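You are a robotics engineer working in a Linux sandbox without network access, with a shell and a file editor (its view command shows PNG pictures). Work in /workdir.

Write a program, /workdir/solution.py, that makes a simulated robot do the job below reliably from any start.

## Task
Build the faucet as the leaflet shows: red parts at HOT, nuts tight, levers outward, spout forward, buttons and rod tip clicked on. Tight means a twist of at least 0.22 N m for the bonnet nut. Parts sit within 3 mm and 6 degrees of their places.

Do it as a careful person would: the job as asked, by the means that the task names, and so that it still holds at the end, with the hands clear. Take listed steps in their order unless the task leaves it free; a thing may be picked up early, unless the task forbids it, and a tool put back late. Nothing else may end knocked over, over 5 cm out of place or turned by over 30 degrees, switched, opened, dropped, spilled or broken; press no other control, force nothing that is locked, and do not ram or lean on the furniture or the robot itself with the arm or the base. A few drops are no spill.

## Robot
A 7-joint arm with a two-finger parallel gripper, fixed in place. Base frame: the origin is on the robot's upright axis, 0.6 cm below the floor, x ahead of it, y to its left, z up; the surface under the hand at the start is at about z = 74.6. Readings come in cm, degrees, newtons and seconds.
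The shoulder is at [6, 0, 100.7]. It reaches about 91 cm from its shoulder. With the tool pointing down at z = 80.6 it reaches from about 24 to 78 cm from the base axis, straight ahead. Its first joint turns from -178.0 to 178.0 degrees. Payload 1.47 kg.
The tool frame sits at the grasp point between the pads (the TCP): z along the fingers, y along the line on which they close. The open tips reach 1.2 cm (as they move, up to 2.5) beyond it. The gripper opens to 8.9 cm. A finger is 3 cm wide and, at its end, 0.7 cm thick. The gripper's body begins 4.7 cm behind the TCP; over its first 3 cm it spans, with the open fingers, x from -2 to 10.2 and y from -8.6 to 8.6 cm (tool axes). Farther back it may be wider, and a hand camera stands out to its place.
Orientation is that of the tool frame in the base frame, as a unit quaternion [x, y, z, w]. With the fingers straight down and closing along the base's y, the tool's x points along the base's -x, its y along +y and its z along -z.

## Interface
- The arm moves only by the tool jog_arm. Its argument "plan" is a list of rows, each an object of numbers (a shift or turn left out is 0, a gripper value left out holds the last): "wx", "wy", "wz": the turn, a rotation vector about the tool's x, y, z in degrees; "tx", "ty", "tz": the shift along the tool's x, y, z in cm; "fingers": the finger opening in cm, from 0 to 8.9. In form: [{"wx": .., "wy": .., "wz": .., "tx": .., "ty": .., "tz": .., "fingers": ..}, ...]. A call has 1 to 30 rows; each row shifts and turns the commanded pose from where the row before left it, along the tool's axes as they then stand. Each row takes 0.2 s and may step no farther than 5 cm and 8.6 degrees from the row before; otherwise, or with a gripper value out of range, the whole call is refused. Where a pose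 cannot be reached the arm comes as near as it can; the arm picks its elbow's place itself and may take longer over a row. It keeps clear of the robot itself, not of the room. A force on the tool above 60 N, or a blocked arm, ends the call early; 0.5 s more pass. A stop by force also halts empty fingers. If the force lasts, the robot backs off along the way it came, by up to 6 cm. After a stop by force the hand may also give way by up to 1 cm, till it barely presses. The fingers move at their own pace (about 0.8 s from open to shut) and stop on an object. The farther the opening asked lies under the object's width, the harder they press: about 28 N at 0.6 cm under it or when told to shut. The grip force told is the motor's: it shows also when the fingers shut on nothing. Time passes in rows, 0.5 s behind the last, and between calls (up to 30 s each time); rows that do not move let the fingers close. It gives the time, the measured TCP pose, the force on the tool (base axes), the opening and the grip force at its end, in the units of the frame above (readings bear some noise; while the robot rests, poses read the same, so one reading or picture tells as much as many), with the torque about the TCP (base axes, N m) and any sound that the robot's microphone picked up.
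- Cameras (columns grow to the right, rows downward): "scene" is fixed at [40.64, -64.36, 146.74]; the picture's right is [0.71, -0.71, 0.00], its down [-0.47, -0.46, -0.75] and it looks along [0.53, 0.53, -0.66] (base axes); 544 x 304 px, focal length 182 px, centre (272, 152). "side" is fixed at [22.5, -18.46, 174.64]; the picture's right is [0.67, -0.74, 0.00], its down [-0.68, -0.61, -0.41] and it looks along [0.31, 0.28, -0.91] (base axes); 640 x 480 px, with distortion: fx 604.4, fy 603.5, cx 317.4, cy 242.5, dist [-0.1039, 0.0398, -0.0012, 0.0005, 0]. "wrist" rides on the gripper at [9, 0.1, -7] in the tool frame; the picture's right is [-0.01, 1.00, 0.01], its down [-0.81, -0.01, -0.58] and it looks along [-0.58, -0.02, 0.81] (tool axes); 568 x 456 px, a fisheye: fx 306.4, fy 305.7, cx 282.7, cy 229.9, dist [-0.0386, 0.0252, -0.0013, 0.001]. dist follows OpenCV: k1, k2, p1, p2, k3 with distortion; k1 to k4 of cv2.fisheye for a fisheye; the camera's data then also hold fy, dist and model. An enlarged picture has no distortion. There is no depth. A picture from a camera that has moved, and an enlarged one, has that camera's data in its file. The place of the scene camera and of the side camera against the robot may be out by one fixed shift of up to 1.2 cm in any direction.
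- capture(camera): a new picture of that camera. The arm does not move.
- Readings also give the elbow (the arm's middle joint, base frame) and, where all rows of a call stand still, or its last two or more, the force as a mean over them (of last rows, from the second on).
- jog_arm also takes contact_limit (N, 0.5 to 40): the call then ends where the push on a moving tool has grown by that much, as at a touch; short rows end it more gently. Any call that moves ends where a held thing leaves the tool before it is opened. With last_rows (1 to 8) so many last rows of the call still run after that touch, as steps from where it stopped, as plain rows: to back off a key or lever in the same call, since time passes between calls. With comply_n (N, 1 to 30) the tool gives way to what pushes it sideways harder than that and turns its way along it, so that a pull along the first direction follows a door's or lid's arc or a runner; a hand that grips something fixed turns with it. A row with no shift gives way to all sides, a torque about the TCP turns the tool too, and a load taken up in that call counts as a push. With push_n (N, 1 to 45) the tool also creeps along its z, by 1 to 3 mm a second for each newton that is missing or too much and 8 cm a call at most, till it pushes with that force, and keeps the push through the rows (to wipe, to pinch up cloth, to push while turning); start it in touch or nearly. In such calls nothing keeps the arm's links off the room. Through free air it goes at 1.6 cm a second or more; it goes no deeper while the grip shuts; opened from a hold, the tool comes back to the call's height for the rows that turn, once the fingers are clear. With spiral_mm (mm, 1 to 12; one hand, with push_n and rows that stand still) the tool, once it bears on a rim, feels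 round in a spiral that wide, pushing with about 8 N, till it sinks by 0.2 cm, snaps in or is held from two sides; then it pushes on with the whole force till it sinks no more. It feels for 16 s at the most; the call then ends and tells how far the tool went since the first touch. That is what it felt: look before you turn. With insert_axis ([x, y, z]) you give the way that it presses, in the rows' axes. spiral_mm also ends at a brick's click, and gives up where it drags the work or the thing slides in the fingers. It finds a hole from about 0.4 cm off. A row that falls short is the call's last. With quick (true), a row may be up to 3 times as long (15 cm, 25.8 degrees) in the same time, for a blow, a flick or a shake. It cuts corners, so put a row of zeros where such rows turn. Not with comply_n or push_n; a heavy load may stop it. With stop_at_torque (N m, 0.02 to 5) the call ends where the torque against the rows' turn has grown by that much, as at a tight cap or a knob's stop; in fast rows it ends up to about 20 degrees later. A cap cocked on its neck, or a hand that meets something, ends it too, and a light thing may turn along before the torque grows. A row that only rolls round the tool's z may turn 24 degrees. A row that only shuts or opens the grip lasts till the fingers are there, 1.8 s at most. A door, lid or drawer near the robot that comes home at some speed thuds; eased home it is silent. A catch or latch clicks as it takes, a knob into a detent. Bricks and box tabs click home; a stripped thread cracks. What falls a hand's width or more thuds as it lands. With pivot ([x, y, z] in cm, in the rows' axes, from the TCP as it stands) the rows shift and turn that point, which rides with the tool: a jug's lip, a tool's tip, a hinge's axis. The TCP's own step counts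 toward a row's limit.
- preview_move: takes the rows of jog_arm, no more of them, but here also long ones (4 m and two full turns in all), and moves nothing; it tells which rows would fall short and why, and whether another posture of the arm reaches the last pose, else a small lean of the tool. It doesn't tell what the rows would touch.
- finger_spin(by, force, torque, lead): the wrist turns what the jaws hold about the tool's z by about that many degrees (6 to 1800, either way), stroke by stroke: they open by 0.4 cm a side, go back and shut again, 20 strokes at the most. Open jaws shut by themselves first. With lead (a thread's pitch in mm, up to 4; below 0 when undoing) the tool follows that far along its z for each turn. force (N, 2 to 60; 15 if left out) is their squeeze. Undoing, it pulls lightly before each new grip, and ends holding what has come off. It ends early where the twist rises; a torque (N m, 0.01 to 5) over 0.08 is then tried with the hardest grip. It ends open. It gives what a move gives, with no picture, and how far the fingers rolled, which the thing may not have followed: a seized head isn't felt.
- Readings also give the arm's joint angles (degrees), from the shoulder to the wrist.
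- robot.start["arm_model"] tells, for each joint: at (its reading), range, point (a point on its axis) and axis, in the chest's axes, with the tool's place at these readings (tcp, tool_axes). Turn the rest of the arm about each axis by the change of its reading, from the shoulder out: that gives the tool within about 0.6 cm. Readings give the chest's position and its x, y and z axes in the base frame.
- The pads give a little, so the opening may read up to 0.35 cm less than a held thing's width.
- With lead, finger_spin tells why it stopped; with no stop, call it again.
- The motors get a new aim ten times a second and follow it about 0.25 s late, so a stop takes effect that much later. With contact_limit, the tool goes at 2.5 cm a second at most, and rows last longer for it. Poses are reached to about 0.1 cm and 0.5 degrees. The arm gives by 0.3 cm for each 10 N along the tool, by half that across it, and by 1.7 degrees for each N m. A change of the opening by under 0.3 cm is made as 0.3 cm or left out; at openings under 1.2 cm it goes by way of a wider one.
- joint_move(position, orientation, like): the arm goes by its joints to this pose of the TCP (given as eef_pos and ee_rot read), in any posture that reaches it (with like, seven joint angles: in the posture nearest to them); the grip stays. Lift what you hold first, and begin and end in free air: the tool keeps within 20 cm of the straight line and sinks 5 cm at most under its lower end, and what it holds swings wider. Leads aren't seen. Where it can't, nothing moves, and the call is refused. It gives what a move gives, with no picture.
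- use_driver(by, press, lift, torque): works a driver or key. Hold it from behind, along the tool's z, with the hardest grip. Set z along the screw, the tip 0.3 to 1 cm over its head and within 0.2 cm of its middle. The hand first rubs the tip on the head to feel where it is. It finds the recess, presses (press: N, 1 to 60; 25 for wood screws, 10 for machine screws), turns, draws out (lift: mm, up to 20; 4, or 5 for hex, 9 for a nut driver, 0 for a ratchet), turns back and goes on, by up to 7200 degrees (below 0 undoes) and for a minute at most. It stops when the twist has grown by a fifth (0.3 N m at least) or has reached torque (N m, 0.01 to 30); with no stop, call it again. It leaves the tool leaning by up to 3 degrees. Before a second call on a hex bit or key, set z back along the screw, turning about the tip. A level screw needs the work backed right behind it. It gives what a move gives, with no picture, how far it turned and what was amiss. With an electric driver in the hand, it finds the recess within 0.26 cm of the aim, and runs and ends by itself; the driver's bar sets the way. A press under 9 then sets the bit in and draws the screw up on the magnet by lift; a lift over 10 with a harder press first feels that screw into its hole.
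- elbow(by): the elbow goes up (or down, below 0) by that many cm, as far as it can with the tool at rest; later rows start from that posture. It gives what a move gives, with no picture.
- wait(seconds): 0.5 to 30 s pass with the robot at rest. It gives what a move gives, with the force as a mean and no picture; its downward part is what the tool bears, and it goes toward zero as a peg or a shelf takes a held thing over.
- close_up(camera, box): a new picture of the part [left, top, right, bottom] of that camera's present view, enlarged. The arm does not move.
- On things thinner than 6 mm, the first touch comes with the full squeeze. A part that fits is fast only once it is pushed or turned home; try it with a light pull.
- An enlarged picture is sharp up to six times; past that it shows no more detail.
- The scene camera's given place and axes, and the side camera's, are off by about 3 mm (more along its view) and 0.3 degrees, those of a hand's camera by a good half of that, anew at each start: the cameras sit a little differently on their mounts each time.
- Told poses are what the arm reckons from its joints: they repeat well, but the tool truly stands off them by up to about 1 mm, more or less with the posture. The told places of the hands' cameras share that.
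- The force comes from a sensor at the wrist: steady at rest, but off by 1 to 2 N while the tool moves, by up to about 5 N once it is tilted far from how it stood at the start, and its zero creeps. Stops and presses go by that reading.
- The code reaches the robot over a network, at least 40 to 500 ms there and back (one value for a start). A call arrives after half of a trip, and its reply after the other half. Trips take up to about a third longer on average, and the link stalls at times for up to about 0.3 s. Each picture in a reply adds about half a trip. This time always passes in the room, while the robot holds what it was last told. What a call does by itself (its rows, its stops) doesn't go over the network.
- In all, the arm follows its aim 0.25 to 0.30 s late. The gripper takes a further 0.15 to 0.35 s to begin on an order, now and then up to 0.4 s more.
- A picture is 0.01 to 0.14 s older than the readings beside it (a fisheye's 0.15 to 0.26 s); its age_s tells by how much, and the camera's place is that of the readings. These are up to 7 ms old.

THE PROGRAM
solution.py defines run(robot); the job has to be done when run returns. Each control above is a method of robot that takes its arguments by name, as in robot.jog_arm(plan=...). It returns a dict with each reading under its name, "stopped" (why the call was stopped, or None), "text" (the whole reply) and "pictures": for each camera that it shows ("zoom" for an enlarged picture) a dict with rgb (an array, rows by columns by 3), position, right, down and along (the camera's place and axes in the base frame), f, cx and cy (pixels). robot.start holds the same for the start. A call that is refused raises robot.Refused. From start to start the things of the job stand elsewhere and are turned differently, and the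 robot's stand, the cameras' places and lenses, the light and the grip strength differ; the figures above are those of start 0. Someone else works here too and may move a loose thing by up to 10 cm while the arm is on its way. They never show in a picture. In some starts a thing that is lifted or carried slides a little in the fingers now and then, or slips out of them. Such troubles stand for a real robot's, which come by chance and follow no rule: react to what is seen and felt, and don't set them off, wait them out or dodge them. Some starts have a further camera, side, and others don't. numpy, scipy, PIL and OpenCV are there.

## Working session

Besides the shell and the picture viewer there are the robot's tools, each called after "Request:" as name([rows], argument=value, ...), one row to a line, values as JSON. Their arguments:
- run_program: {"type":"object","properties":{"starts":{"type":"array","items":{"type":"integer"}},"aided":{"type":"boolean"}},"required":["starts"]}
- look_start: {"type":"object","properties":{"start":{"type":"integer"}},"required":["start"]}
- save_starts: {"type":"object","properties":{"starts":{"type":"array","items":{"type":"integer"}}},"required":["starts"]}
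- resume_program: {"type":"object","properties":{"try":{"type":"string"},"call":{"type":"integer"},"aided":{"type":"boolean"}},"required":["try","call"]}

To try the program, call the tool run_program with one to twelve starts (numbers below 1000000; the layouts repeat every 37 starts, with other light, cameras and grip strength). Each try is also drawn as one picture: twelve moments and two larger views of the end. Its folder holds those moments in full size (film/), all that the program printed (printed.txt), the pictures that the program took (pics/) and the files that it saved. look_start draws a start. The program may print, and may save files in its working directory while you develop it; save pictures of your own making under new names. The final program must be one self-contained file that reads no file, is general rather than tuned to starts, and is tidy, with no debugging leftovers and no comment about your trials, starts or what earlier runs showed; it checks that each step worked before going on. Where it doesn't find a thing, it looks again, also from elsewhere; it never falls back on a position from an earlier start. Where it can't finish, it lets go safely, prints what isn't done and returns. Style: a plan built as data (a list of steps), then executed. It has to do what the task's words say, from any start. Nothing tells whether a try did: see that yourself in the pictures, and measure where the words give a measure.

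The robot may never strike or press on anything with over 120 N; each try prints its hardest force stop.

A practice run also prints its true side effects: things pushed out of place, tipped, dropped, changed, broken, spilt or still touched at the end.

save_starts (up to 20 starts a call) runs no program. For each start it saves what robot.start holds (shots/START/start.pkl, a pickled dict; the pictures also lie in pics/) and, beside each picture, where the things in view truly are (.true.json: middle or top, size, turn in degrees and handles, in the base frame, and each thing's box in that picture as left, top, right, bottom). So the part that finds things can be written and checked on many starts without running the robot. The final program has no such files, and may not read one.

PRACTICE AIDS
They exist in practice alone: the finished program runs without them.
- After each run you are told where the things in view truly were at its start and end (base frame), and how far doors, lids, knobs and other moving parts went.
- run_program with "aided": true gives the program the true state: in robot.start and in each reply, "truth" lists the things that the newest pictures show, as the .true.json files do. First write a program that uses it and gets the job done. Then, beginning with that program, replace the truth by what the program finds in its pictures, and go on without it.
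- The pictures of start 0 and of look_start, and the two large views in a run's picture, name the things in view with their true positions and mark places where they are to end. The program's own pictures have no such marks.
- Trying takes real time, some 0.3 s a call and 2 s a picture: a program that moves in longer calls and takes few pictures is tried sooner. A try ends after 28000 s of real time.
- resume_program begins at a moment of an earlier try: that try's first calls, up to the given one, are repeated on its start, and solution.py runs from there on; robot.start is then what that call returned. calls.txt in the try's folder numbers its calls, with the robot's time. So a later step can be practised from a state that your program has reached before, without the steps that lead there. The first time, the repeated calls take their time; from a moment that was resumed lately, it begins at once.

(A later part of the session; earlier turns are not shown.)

```bash
cd /workdir && wc -l dev/*.py && cat build.sh && ls
```

```text
   260 dev/a_geom.py
   109 dev/b_model.py
   289 dev/c_view.py
   285 dev/d_arm.py
   112 dev/e_find.py
   315 dev/f_bench.py
    93 dev/g_grasp.py
   673 dev/h_job.py
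    66 dev/x0.py
   104 dev/x1.py
     8 dev/x2.py
    65 dev/x3.py
     3 dev/x4.py
     1 dev/x5.py
    22 dev/x_survey.py
  2405 total
#!/bin/bash
cd /workdir; cat dev/[a-h]_*.py "$@" > solution.py
build.sh
dev
dv.py
ed.py
ev.sh
ins.py
mont.py
pics
py
res.py
runs
shots
solution.py
start0
tr.py
tv.py
```

```bash
cd /workdir && sed -n 1,420p dev/h_job.py
```

```text
# ---------------------------------------------------------------- handling the parts

class Handler:
    """Finds, takes, carries and sets down the loose parts."""

    CRUISE = 9.0

    def __init__(self, arm):
        self.arm = arm
        self.bench = self.held = self.grasp = None

    @property
    def in_hand(self):
        """The held thing's pose in the tool frame."""
        return inverse(self.grasp.frame)

    def surroundings(self, thing, kept=()):
        return Surroundings(self.arm.linkage, self.bench, thing, kept)

    def clearance(self):
        """A measure of how far a tool pose is too low to pass over the things on the table."""
        disc = cv2.getStructuringElement(cv2.MORPH_ELLIPSE, (17, 17))
        roof = np.maximum(cv2.dilate(self.bench.heights(), disc) + 2.3, 0 if self.held else self.CRUISE)
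        boxes = hand_boxes(self.grasp.width if self.held else WIDEST)
        points = np.vstack([lattice(*np.linspace(low, high, 5).T) for low, high in boxes])
        if self.held:
            points = np.vstack([points, moved(self.in_hand, self.held.kind.body.skin[::5])])
        else:
            points = np.vstack([points, fingertip(2) * Z])

        def lack(tool):
            places = moved(tool, points)
            return (self.bench.level + roof[self.bench.index(places)] - places[:, 2]).max()

        return lack

    def go(self, tool, opening=None):
        if self.held:
            self.arm.carry(tool, self.clearance())
        else:
            self.arm.travel(tool, self.clearance(), opening)

    def look_from(self, spot, points, margin, distance=27):
        """A picture of the points, taken from over a spot."""
        tool = self.arm.viewpoint(spot, distance)
        self.go(self.arm.linkage.raised(tool, max(self.clearance()(tool), 0)), WIDEST)
        return self.arm.look(points, margin)

    def look_about(self, points, margin, count=2):
        """Pictures of the points from their two sides, and a third one from before or behind them."""
        linkage, middle = self.arm.linkage, np.reshape(points, (-1, 3)).mean(0)
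        outward, reach = turn(linkage.bearing(middle) * Z), linkage.range_of(middle)
        offsets = np.array([9 * Y, -9 * Y, (-11 if reach > 38 else 11) * X]) + (np.clip(reach, 24, 78) - reach) * X
        return [self.look_from(middle + moved(outward, offset), points, margin) for offset in offsets[:count]]

    def survey(self, offset=0.0):
        """Looks over the whole table."""
        arm, bench, views = self.arm, self.bench, []
        for column, y in enumerate(np.linspace(-47, 47, 6)):
            for x in (-15, 2, 19)[::1 if column % 2 else -1]:
                spot = moved(bench.faucet, [x, y + offset, -DECK])
                if arm.linkage.range_of(spot) < 95:
                    arm.travel(arm.viewpoint(spot, 40), hand_over(bench.level + 27), WIDEST)
                    views.append(arm.look(spot, 19))
        if bench.table is None:
            bench.chart(views)
        bench.update(views, bench.table & bench.around(arm.linkage.shoulder, 92))

    def search_near(self, spot):
        self.bench.update(self.look_about(spot, 14, 3), self.bench.around(spot, 17))

    def confirm(self, thing):
        """Has a close look at a loose thing and its neighbours. Gives it as it is seen now, or None."""
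        spot, radius = thing.middle, thing.kind.body.radius + 6
        self.bench.update(self.look_about(spot, radius), self.bench.around(spot, radius))
        return next((seen for seen in self.bench.all_of(thing.kind) if length(seen.middle - spot) < 1.2), None)

    def searches(self, kind, near):
        """Looks ever more widely for a thing of a kind, and pauses after each look."""
        bench = self.bench
        yield
        if kind in bench.last_seen:
            yield self.search_near(bench.last_seen[kind])
        yield self.survey(3.0)
        bench.upset.add(kind)
        bench.doubted.clear()
        yield self.search_near(bench.last_seen.get(kind, near))
        covers = [thing for thing in bench.loose if thing.kind.body in (SPOUT, HANDLE) and thing.kind is not kind]
        for cover in sorted(covers, key=lambda thing: -thing.kind.body.radius):
            spot = cover.middle
            self.clear_away(cover)
            yield self.search_near(spot)
        yield self.survey(-6.0)
        for spot in moved(bench.faucet, lattice((-10, 14), (0, *both_ways(24, 48)), [-DECK])):
            yield self.search_near(spot)

    def locate(self, kind, near):
        """A loose thing of a kind, just seen."""
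        for _ in self.searches(kind, near):
            for _ in range(3):
                known = min(self.bench.all_of(kind), key=lambda thing: length(thing.middle - near), default=None)
                seen = known and self.confirm(known)
                if seen:
                    return seen
            trace("note", "search", kind.name)
        raise Impasse(f"no {kind.name} was found")

    def sighted(self, thing):
        """The pose of a thing that lies before the fingers, from a new picture."""
        body = thing.kind.body
        view = self.arm.look(thing.skin, 0.8)
        screens = [(t.kind.body, t.frame) for t in self.bench.fixed + self.bench.loose
                   if t is not thing and length(t.skin - thing.middle).min() < body.radius + 5]
        tilt, swivel = thing.play
        frame, share = refine([view], body, thing.frame, [0.15, 0.15, 0.01 + 0.05 * tilt, tilt, tilt, swivel],
                              0.2 + 0.1 * tilt, screens)
        hidden = len(view.outline(body, frame, screens)[0]) < 0.5 * len(view.outline(body, frame)[0])
        trace("sighted", thing, frame, share, hidden)
        if hidden:
            return thing.frame
        if share < 0.7 * thing.kind.least or body.apart(frame, thing.frame) > 0.5 + 0.3 * tilt:
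            raise Setback(f"the {thing.kind.name} is no longer where it was")
        return frame

    def pick(self, thing, move):
        arm, grasp = self.arm, move.grasp
        thing.frame = move.start.frame
        self.bench.doubted.append(Thing(thing.kind, thing.frame))
        self.bench.balked.append(thing.frame @ grasp.frame)
        self.go(thing.frame @ grasp.frame @ shift(-APPROACH * Z), move.start.opening)
        thing.frame = self.sighted(thing)
        tool = thing.frame @ grasp.frame
        if not arm.feel(tool):
            arm.trim(tool)
        elif length((tool - arm.tool)[:3, 3]) > 0.25:
            raise Setback(f"the fingers met something on the way to the {thing.kind.name}")
        thing.frame = self.sighted(thing)
        arm.grip(0)
        if abs(arm.opening - grasp.width) > 0.25:
            raise Setback(f"the fingers missed the {thing.kind.name}")
        off_middle = (inverse(arm.tool) @ thing.frame @ grasp.frame @ shift(2 * Z))[1, 3]
        self.held, self.grasp = thing, grasp._replace(frame=inverse(thing.frame) @ arm.tool @ shift(off_middle * Y))
        arm.held_width = grasp.width
        self.bench.loose = [other for other in self.bench.loose if other is not thing]
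        del self.bench.doubted[-1], self.bench.balked[-1]
        arm.move(shift(2.3 * Z) @ arm.aim, step=0.6)

    def check_hold(self):
        """Sees how the held thing now sits in the fingers. Tells whether it has slid."""
        body = self.held.kind.body
        if abs(self.arm.opening - self.grasp.width) > 0.3:
            raise Setback(f"the {self.held.kind.name} has slipped")
        view = self.arm.look(moved(self.arm.tool @ self.in_hand, body.skin), 1.0)
        pivot, swivel = 1.8 * Z, 0 if self.held.kind.lathed else 1

        def fitted(frame, spread):
            change, share = adjust(lambda x: [(view, body, view.tool @ nudged(frame, x, pivot), ())], spread, 0.15)
            return nudged(frame, change, pivot), share

        kept, share = fitted(self.in_hand, [0.1, 0.05, 0.02, 0.3, 1, swivel])
        # One picture tells little of depth, so a slide downward is preferred to one aside.
        down, steps = unit(-view.tool[2, :3] * [1, 0, 1]), lattice(ticks(1.0, 0.1) + 0.4, ticks(0.6, 0.1))
        slides = steps @ [down, np.cross(Y, down)] @ view.tool[:3, :3].T
        tilts = [view.tool @ nudged(self.in_hand, np.r_[0, 0, 0, tilt * Y], pivot) for tilt in ticks(24, 3)]
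        rough = best_fit([view], body, tilts, slides, 0.08, handicaps=np.abs(steps) @ [0.03, 0.3])
        slid, slid_share = fitted(inverse(view.tool) @ rough, [*(0.05 + 0.15 * np.abs(down)), 0.3, 3, swivel])
        trace("hold", self.in_hand, kept, share, slid, slid_share)
        has_slid = slid_share > share + 0.1
        self.grasp = self.grasp._replace(frame=inverse(slid if has_slid else kept))
        return has_slid

    def let_go(self, opening, idle):
        """Opens the fingers once no force is left on them, and draws back. Gives the thing."""
        arm, thing = self.arm, self.held
        arm.relax(idle)
        thing.frame, self.held = arm.tool @ self.in_hand, None
        arm.grip(opening)
        self.withdraw()
        return thing

    def withdraw(self):
        self.arm.move(self.arm.aim @ shift(-APPROACH * Z), step=1.0)

    def free_places(self, thing, up):
        """Poses for a thing, with this side up, on a clear spot of the table that is in easy reach."""
        bench = self.bench
        free = (bench.table & (bench.heights() <= 0) & ~bench.around(bench.faucet[:3, 3], 15)
                & (moved(inverse(bench.faucet), bench.cells)[..., 0] > -20))
        merit = (np.minimum(bench.depth_in(free), thing.kind.body.radius + 9) - 0.02 * length(bench.cells - thing.middle)
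                 - 0.3 * np.maximum(np.abs(self.arm.linkage.range_of(bench.cells) - 50) - 8, 0))
        spot = bench.cells[np.unravel_index(merit.argmax(), merit.shape)]
        rest = thing.kind.rests(up)[0]
        return [shift(spot) @ turn(yaw * Z) @ rest for yaw in range(0, 360, 30)]

    def set_down(self, stance):
        arm, bench = self.arm, self.bench
        self.go(shift(2.5 * Z) @ stance.frame @ self.grasp.frame)
        self.check_hold()
        idle, tool = arm.force, stance.frame @ self.grasp.frame
        arm.feel(shift(0.6 * Z) @ tool)
        arm.sink(shift(-2.5 * Z) @ tool, 2.5 + self.held.kind.body.radius / 3, idle)
        if arm.force[2] - idle[2] < 2:
            bench.table &= ~bench.around(tool[:3, 3], 8)
            raise Setback("there is no table under the part")
        if self.held.side >= len(self.held.kind.ups):
            bench.upset.add(self.held.kind)
        bench.loose.append(self.let_go(stance.opening, idle))

    def take(self, thing, move, kept=()):
        """Picks a thing up for a move, or else clears away a thing that is in the way. Tells which it did."""
        blockers = self.surroundings(thing, kept).blockers(move)
        trace("take", thing, move, blockers)
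        if blockers:
            self.clear_away(blockers[0], (*kept, thing))
        else:
            self.pick(thing, move)
        return not blockers

    def clear_away(self, thing, kept=()):
        seen = self.confirm(thing)
        if seen:
            self.set_aside(seen, kept)

    def moves_aside(self, thing, kept, goals):
        """Moves that take a thing to a clear spot.

        The first ones lay it so that it can go on to the goals, the next ones so that it can be stood up.
        """
        kind, surroundings = thing.kind, self.surroundings(thing, kept)
        starts, upright = kind.alike(thing.frame), self.free_places(thing, kind.ups[0])
        for grasps, ends in ((kind.firm_grasps, goals), (kind.grasps, upright)) if goals else ():
            for side, up in enumerate(kind.sides):
                onward = [surroundings.best_move(grasps, [place], ends) for place in self.free_places(thing, up)]
                onward = sorted(filter(None, onward), key=lambda move: move.cost)
                for rise in (0, 0.7, 1.4) if side >= len(kind.ups) else [0]:
                    for move in onward:
                        yield surroundings.best_move(kind.grasps, starts, [shift(rise * Z) @ move.start.frame])
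        yield surroundings.best_move(kind.grasps, starts, self.free_places(thing, kind.sides[thing.side]))

    def set_aside(self, thing, kept=(), goals=()):
        move = next(filter(None, self.moves_aside(thing, kept, goals)), None)
        if not move:
            self.drag_out(thing)
        elif self.take(thing, move, kept):
            self.set_down(move.goal)

    def drag_out(self, thing):
        """Draws a thing that the fingers can't get round into the open, with their tips pressed on its top."""
        arm, bench, skin = self.arm, self.bench, thing.skin
        bench.doubted.append(Thing(thing.kind, thing.frame))
        surroundings = self.surroundings(thing, bench.loose)
        walls = cKDTree(np.vstack([surroundings.points[surroundings.points[:, 2] > skin[:, 2].min() + 0.3],
                                   bench.cells[~bench.table]])[:, :2])

        def room(way):
            return sum(np.sqrt(walls.query((skin + share * way)[:, :2])[0].min()) for share in (0.1, 0.3, 0.6, 1))

        crest = skin[skin[:, 2] > skin[:, 2].max() - 0.15]
        spot = crest[length(crest - thing.middle).argmin()] + 0.6 * Z
        presses = pinches(spot, 0, 0, range(0, 360, 15), [0], (0, 0.8, -0.8), at=inverse(thing.frame))
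        way = shift(max(4 * circle(24), key=room))
        move = surroundings.best_move(sorted(presses, key=lambda press: press.cost), [thing.frame], [way @ thing.frame])
        if not move:
            raise Setback(f"the fingers can't get at the {thing.kind.name}")
        trace("take", thing, move, [])
        tool = thing.frame @ move.grasp.frame
        self.go(tool, 0)
        idle = arm.rest()
        arm.sink(shift(-1.5 * Z) @ tool, 3 + thing.kind.body.radius, idle)
        trace("pressed", self, idle)
        if (tool - arm.tool)[2, 3] > 1.0:
            raise Setback(f"the {thing.kind.name} is not where it seemed to be")
        arm.move(way @ arm.aim, step=0.4)
        trace("pressed", self, idle)
        arm.relax(idle)
        thing.frame = way @ thing.frame
        self.withdraw()

    def fetch(self, kind, place):
        """Takes a thing of a kind in a grasp that can bring it to a place. Gives the stance there."""
        goals, near = kind.alike(place), place[:3, 3]
        for _ in range(7):
            thing = self.locate(kind, near)
            move = self.surroundings(thing).best_move(kind.firm_grasps, kind.alike(thing.frame), goals)
            if not move:
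                self.set_aside(thing, goals=goals)
            elif self.take(thing, move):
                return move.goal
            near = thing.middle
        raise Setback(f"the {kind.name} can't be taken in a way that fits")

    def put_away(self):
        """Sets the held thing down on the table, however it sits in the fingers."""
        arm, thing = self.arm, self.held
        arm.held_width = arm.opening
        arm.slide(shift(3 * Z) @ arm.aim, 1.0)
        self.grasp = self.grasp._replace(width=arm.opening)
        thing.frame = arm.tool @ self.in_hand
        for up in thing.kind.sides:
            stance = self.surroundings(thing).best_stance(self.free_places(thing, up), self.grasp)
            if stance.cost < np.inf:
                break
        else:
            spot = self.free_places(thing, thing.kind.ups[0])[0][:3, 3]
            tool = pointing_down(spot, arm.linkage.bearing(spot))
            lowest = moved(tool, [*moved(self.in_hand, thing.kind.body.skin), fingertip(arm.opening) * Z])[:, 2].min()
            stance = Stance(0, shift((self.bench.level - lowest) * Z) @ tool @ self.in_hand, arm.opening + 1.6, [])
        self.set_down(stance)

    def recover(self):
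        """Empties the hand and brings it to free air, then looks what has changed round it."""
        arm, bench = self.arm, self.bench
        spot = np.r_[arm.tool[:2, 3], bench.level]
        for _ in range(4):
            try:
                arm.rest()
                if self.held and arm.opening > 0.35:
                    return self.put_away()
                if self.held:
                    bench.upset.add(self.held.kind)
                    bench.last_seen[self.held.kind] = spot
                self.held = None
                arm.grip(arm.opening + 0.6)
                arm.slide(arm.aim @ shift(-3 * Z), 1.0)
                return self.search_near(spot)
            except Setback as setback:
                print(f"while backing off: {setback}")
        raise Impasse("the hand can't be brought clear")

    def stand_clear(self):
        """Lowers whatever is still held till it bears, lets go, and lifts the hand away."""
        arm = self.arm
        if self.held and arm.opening > 0.35:
            arm.feel(shift((self.bench.level - arm.tool[2, 3]) * Z) @ arm.aim, 3.0)
            arm.grip(arm.opening + 1.0)
        self.held = None
        level = self.bench.level if self.bench else TABLE_ABOUT
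        arm.move(arm.linkage.raised(arm.aim, hand_over(level + 30)(arm.aim)))


# ---------------------------------------------------------------- the job

FIRM_PUSH = 48.0
SPIN_TORQUE, PROOF_TORQUE = 0.32, 0.26

# place: the fitted part's pose in the faucet's frame, with HOT at +y; entry: its height when it meets
# its host; release: the height at which it is let go; push: the force that the fingers put it on
# with; host: the kind that it is centred on, if not the posts; finish: what is done to it then.
Part = namedtuple("Part", "title kind place entry release push host finish", defaults=(None, None))
SIDES = [("HOT", "red", SPAN), ("COLD", "blue", -SPAN)]
PARTS = [
    Part("cover plate", "cover plate", shift([0, 0, 0]), 5.2, 0.0, 10),
    *[Part(f"{side} seat", "seat", shift([0, y, 1.2]), 4.2, 3.6, 6) for side, _, y in SIDES],
    *[Part(f"{side} cartridge", f"{colour} cartridge", shift([0, y, 2.6]), 4.2, 2.6, FIRM_PUSH)
      for side, colour, y in SIDES],
    *[Part(f"{side} bonnet nut", "nut", shift([0, y, 3.4]), 6.1, 4.0, 6, finish="tighten") for side, _, y in SIDES],
    Part("lift rod", "rod", shift([GUIDE, 0, 0]), 1.8, 0.0, 6),
    Part("rod tip", "rod tip", shift([GUIDE, 0, 6.2]), 7.2, 6.35, 6, "rod", "click"),
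    Part("spout ring", "ring", shift([0, 0, 1.8]), 5.2, 3.4, 6),
    Part("spout", "spout", shift([0, 0, 2.7]), 5.2, 2.7, 12),
    *[Part(f"{side} handle", "handle", shift([0, y, 1.9]) @ turn(np.sign(y) * 90 * Z), 5.0, 1.9, 14, "nut")
      for side, _, y in SIDES],
    *[Part(f"{side} button", f"{colour} button", shift([0, y, 7.5]), 8.2, 7.65, 8, "handle", "click")
      for side, colour, y in SIDES],
]


class Fitter(Handler):
    """Fits the parts to the faucet."""

    ROUNDS = 20

    def __init__(self, arm):
        super().__init__(arm)
        self.hot = None
        self.fitted, self.finished = {}, set()

    def look_over(self):
        faucet, self.hot = find_faucet(self.arm)
        self.bench = Bench(faucet)
        self.survey()

    def place_of(self, part, height=None):
        rise, mirror = 0 if height is None else height - part.place[2, 3], np.diag([1, self.hot, 1, 1])
        return shift(rise * Z) @ self.bench.faucet @ mirror @ part.place @ mirror

    def height_of(self, frame):
        return frame[2, 3] - self.bench.faucet[2, 3]

    def screens(self, thing):
        """The fitted things that may hide some of this one."""
        return [(t.kind.body, t.frame) for t in (self.bench.posts, *self.fitted.values()) if t is not thing]

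    def leaning(self, views, rod, screens):
        """The pose of the rod, which leans a little in its guide, and how well it fits the views."""
        upright = shift(rod.frame[:3, 3])
        frame = best_fit(views, ROD, [upright @ turn(lean) for lean in square(3, 1)], square(0, 1), 0.06, screens)
        lean, share = adjust(lambda x: [(view, ROD, frame @ turn(x), screens) for view in views], [1, 1, 0], 0.1)
        return frame @ turn(lean), share

    def mouth_offset(self, part):
        """How far from its nominal place the camera sees the spot where the held part has to go on."""
        mouth = self.place_of(part, part.entry)[:3, 3]
        hosts = [t for t in self.bench.fixed if t.kind.name == part.host] or [self.bench.posts]
        host = min(hosts, key=lambda thing: length(thing.middle - mouth))
        held = self.held.kind.body
        view = self.arm.look(host.skin[length(host.skin - mouth) < held.radius + 3], 0.7)
        screens = self.screens(host) + [(held, view.tool @ self.in_hand)]
        if host.kind.body is ROD:
            frame, share = self.leaning([view], host, screens)
        else:
            frame, share = refine([view], host.kind.body, host.frame, [0.08, 0.08, 0.01, 0, 0, 0], 0.15, screens)
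        trace("host", host, frame, share)
        frame = frame if share > 0.25 else host.frame
        spot = (mouth[2] - frame[2, 3]) * Z if part.host else moved(inverse(host.frame), mouth)
        return (moved(frame, spot) - mouth) * [1, 1, 0]

    def insert(self, part, stance):
        """Puts the held part on or in its host and lets go of it."""
        arm = self.arm
```

```bash
cd /workdir && sed -n 420,680p dev/h_job.py
```

```text
        arm = self.arm

        def tool_for(height, offset):
            return shift(offset + (height - part.release) * Z) @ stance.frame @ self.grasp.frame

        def left():
            return self.height_of(arm.tool @ self.in_hand) - part.release

        past_rod = -0.8 * self.bench.faucet[:3, 0] if part.kind in ("ring", "spout") else np.zeros(3)
        drops = part.release > part.place[2, 3] + 1
        hover = part.entry + (4.0 if part.kind in ("nut", "handle") else 2.0)
        self.go(tool_for(hover, past_rod))
        for push in np.minimum(part.push * np.array([1, 1.5, 3]), FIRM_PUSH):
            if self.check_hold() and self.surroundings(self.held).stance(stance.frame, self.grasp).cost == np.inf:
                raise Setback("it has slid too far in the fingers")
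            offset = self.mouth_offset(part)
            idle, goal = arm.force, tool_for(part.release - (0 if drops else 0.6), offset)
            if not arm.feel(tool_for(part.entry + 0.35, offset + past_rod)):
                arm.feel(tool_for(part.entry + 0.3, offset))
                arm.trim(tool_for(part.entry + 0.3, offset))
            arm.sink(tool_for(part.entry - 0.5, offset), 7, idle)
            if left() < part.entry - part.release - 0.15:
                arm.sink(goal, min(push, FIRM_PUSH / 2), idle)
                if left() > 0.05:
                    arm.sink(goal, push, idle)
            trace("sunk", self, left(), idle)
            if 0.25 < left() < hover - part.release - 1:
                arm.relax(idle)
                arm.call("jog_arm", plan=[{}] * 3, push_n=8, spiral_mm=4, insert_axis=(-arm.tool[2, :3]).tolist())
                if length((arm.tool - goal)[:2, 3]) < 0.6:
                    goal[:2, 3] = arm.tool[:2, 3]
                    arm.sink(goal, push, idle)
                trace("spiral", self, left(), idle)
            if left() <= 0.25:
                return self.record(part, self.let_go(stance.opening, idle))
            arm.relax(idle)
            arm.move(shift((hover - part.release - left()) * Z) @ arm.aim, step=0.6)
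            arm.move(tool_for(hover, past_rod))
        raise Setback("it does not go on")

    def inspect(self, part):
        """The part as it is seen at its place on the faucet, straight or cocked, or None."""
        thing = Thing(KINDS[part.kind], self.place_of(part))
        kind, place = thing.kind, thing.frame
        if kind.body is SEAT:
            view = self.look_from(thing.middle, thing.skin, 2.0, 22)
            bore, rim = (view.sample(view.smooth, moved(place, hoop(*at))).mean(0) for at in ((0.4, 1.4), (1.05, 3)))
            trace("note", "bore", bore, rim)
            return thing if bore[0] - bore[2] < 0.3 * (rim[0] - rim[2]) else None
        swivels = kind.body in (SPOUT, HANDLE)
        views = self.look_about(np.vstack([thing.skin, moved(place @ turn(180 * swivels * Z), kind.body.skin),
                                           moved(place, circle(8) * 7 * swivels + kind.body.middle[2] * Z)]), 2.0)
        return self.recognise(part, views)

    def recognise(self, part, views):
        """The part as these views show it on its post, or None."""
        kind, place = KINDS[part.kind], self.place_of(part)
        screens, swivel = self.screens(self.fitted.get(part.title)), 2 * (kind.body in (SPOUT, HANDLE))
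        rises = np.arange(-0.1, min(part.entry - part.place[2, 3], 3.2), 0.15)
        if swivel:
            frames = [place @ turn(yaw * Z) for yaw in range(0, 360, 3)]
            place = pose(best_fit(views, kind.body, frames, rises[:, None] * Z, 0.12, screens)[:3, :3], place[:3, 3])
        thing = Thing(kind, place)
        for tilt, aside, least in ((0, 0.3, 1.2), (15, 0.6, 1.5)):
            if kind.body is ROD:
                thing.frame, share = self.leaning(views, thing, screens)
            else:
                yaws = ticks(swivel, 1) * (1 + tilt / 8)
                frames = [place @ turn(lean) @ turn(yaw * Z) for lean in square(tilt, 5) for yaw in yaws]
                frame = best_fit(views, kind.body, frames, lattice(*[ticks(aside, 0.15)] * 2, rises), 0.1, screens)
                spread = [0.15, 0.15, 0.2, 0.3 + tilt / 5, 0.3 + tilt / 5, 2 * swivel]
                thing.frame, share = refine(views, kind.body, frame, spread, 0.15, screens)
            colour = colour_match(views, kind.marks, thing.frame, square(0, 1))[0]
            trace("inspect", self, part, thing, share, colour)
            if share * colour ** 0.5 > least * kind.least:
                return thing
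        return None

    def reach_for(self, thing, grasps, starts, goals):
        """The best move with a thing on the faucet; loose parts that are in its way are cleared away."""
        for _ in range(3):
            move = self.surroundings(thing).best_move(grasps, starts, goals)
            if not move:
                break
            blockers = move.start.blockers + move.goal.blockers
            if not blockers:
                return move
            self.clear_away(blockers[0])
        raise Setback("the fingers can't get at it")

    def close_in(self, tool, opening):
        """Brings the open fingers round a thing on the faucet. Gives the force in free air."""
        self.bench.balked.append(tool)
        self.go(tool @ shift(-APPROACH * Z), opening)
        idle = self.arm.rest()
        if self.arm.feel(tool):
            raise Setback("the fingers met something on the way to it")
        self.bench.balked.pop()
        self.arm.trim(tool)
        return idle

    def tighten(self, part, nut):
        """Screws a nut down till it resists with more than the twist asked for."""
        arm = self.arm
        frames = nut.kind.alike(self.place_of(part, self.height_of(nut.frame)))
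        move = self.reach_for(nut, pinches(0.9 * Z, 0.5, 3.36, leans=[0], offsets=[0]), frames, frames)
        idle = self.close_in(move.start.frame @ move.grasp.frame, 4.2)
        for _ in range(3):
            reply = arm.call("finger_spin", by=1800, force=25, torque=SPIN_TORQUE, lead=2)
            trace("spin", self, reply)
            arm.rest()
            no_twist, twist = arm.state["torque"][2], 0.0
            arm.grip(0)
            arm.relax(idle)
            first = arm.aim
            for _ in range(12):
                if twist < PROOF_TORQUE:
                    arm.move(arm.aim @ turn(0.45 * Z))
                    twist = arm.state["torque"][2] - no_twist
                    trace("twist", twist)
            arm.grip(4.2)
            arm.move(first)
            if twist >= PROOF_TORQUE:
                self.finished.add(part.title)
                break
        self.withdraw()

    def click(self, part, thing):
        """Presses a part home with the shut fingertips."""
        arm = self.arm
        top = thing.kind.body.skin[:, 2].max()
        frames = thing.kind.alike(shift(moved(thing.frame, top * Z) - top * Z))
        move = self.reach_for(thing, pinches((top + 0.6) * Z, 0, 0, leans=[0], offsets=[0]), frames, frames)
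        tool = move.start.frame @ move.grasp.frame
        self.go(tool, 0)
        idle = arm.rest()
        arm.sink(shift((part.place[2, 3] - self.height_of(thing.frame) - 2) * Z) @ tool, FIRM_PUSH, idle)
        trace("pressed", self, idle)
        arm.relax(idle)
        self.withdraw()

    def straighten(self, part, thing):
        """Takes hold of a fitted part, and turns or tilts it on its post till it stands as it should."""
        arm, kind = self.arm, thing.kind
        goal = self.place_of(part, self.height_of(thing.frame))
        start = pose(goal[:3, :3], thing.frame[:3, 3]) if kind.lathed else pose(thing.frame[:3, :3], goal[:3, 3])
        grasps = [grasp._replace(frame=spin @ grasp.frame) for grasp in kind.grasps for spin in kind.alike(np.eye(4))]
        move = self.reach_for(thing, grasps, [start], [goal])
        trace("take", thing, move, [])
        idle = self.close_in(start @ move.grasp.frame, move.start.opening)
        arm.grip(0)
        for frame in line_of_poses(start, goal, 0.3, 4):
            arm.move(frame @ move.grasp.frame, step=0.3)
        arm.trim(goal @ move.grasp.frame)
        arm.relax(idle)
        arm.grip(move.goal.opening)
        self.withdraw()

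    def reseat(self, part, thing):
        """Lifts off a part that has not gone home, and puts it on anew."""
        kind = thing.kind
        move = self.reach_for(thing, kind.firm_grasps, kind.alike(thing.frame),
                              kind.alike(self.place_of(part, part.release)))
        trace("take", thing, move, [])
        self.pick(thing, move)
        self.record(part, None)
        self.insert(part, move.goal)

    def remedy(self, part, thing, strictness):
        """What a part that is seen on the faucet still needs, or None."""
        error = inverse(self.place_of(part)) @ thing.frame
        if angle_between(error[:3, 2], Z) > 5 and part.title not in self.finished:
            return self.reseat
        if part.finish and (part.title not in self.finished or error[2, 3] > 0.3):
            return getattr(self, part.finish)
        if error[2, 3] > 0.3 and part.title not in self.finished:
            return self.reseat
        turned = 0 if thing.kind.lathed else abs(heading(error[:3, 0])) / 6
        aside = length(error[:2, 3]) / 0.3 if part.host == "rod" else 0
        return self.straighten if max(turned, aside) * strictness > 1 else None

    def record(self, part, thing):
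        """Notes what, if anything, is at a part's place."""
        old = self.fitted.pop(part.title, None)
        self.bench.fixed = [other for other in self.bench.fixed if other is not old]
        if thing:
            self.fitted[part.title] = thing
            self.bench.fixed.append(thing)
            self.bench.loose = [other for other in self.bench.loose if not thing.matches(other)]

    def make_room(self, part):
        """Clears away the loose parts that would be hard to get at under this one."""
        kind = KINDS[part.kind]
        overhang = cKDTree(Thing(kind, self.place_of(part)).skin[:, :2])
        for thing in list(self.bench.loose):
            under = overhang.query(thing.skin[:, :2])[0].min() < 1.5
            if under and thing.kind.grasps and thing.kind is not kind and thing in self.bench.loose:
                self.clear_away(thing)

    def fit(self, part):
        """Works on a part till it is seen and felt to be as it should."""
        brought, strictness = part.title in self.fitted, 1.8
        for attempt in range(self.ROUNDS):
            clicks = self.arm.clicks
            try:
                if attempt == 0:
                    self.make_room(part)
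                thing = self.inspect(part) if brought else None
                self.record(part, thing)
                if not thing:
                    self.finished.discard(part.title)
                    stance = self.fetch(KINDS[part.kind], self.place_of(part, part.release))
                    brought = True
                    self.insert(part, stance)
                elif remedy := self.remedy(part, thing, strictness):
                    trace("note", remedy.__name__)
                    strictness = max(1.1, strictness - 0.25 * (remedy == self.straighten))
                    remedy(part, thing)
                else:
                    thing.frame[2, 3] = self.place_of(part)[2, 3]
                    return self.finished.add(part.title)
            except Setback as setback:
                print(f"{part.title}: {setback}")
                self.recover()
            if part.finish == "click" and self.arm.clicks > clicks:
                self.finished.add(part.title)
        raise Impasse(f"the {part.title} could not be fitted")


# ---------------------------------------------------------------- the plan

Step = namedtuple("Step", "title action arguments")

PLAN = [
    Step("find the faucet and its parts", Fitter.look_over, ()),
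    *[Step(f"fit the {part.title}", Fitter.fit, (part,)) for part in PARTS],
    *[Step(f"check that the {part.title} still stands right", Fitter.fit, (part,))
      for part in PARTS if part.kind in ("rod tip", "spout", "handle")],
]


def run(robot):
    fitter, to_do = Fitter(Arm(robot)), list(PLAN)
    try:
        while to_do:
            to_do[0].action(fitter, *to_do[0].arguments)
            to_do.pop(0)
    except (Setback, Impasse) as trouble:
        print(f"Stopped: {trouble}.")
    try:
        fitter.stand_clear()
    except Setback as setback:
        print(f"The hand may not be clear: {setback}.")
    print(f"Not done: {'; '.join(step.title for step in to_do)}." if to_do else "The faucet is built.")
```

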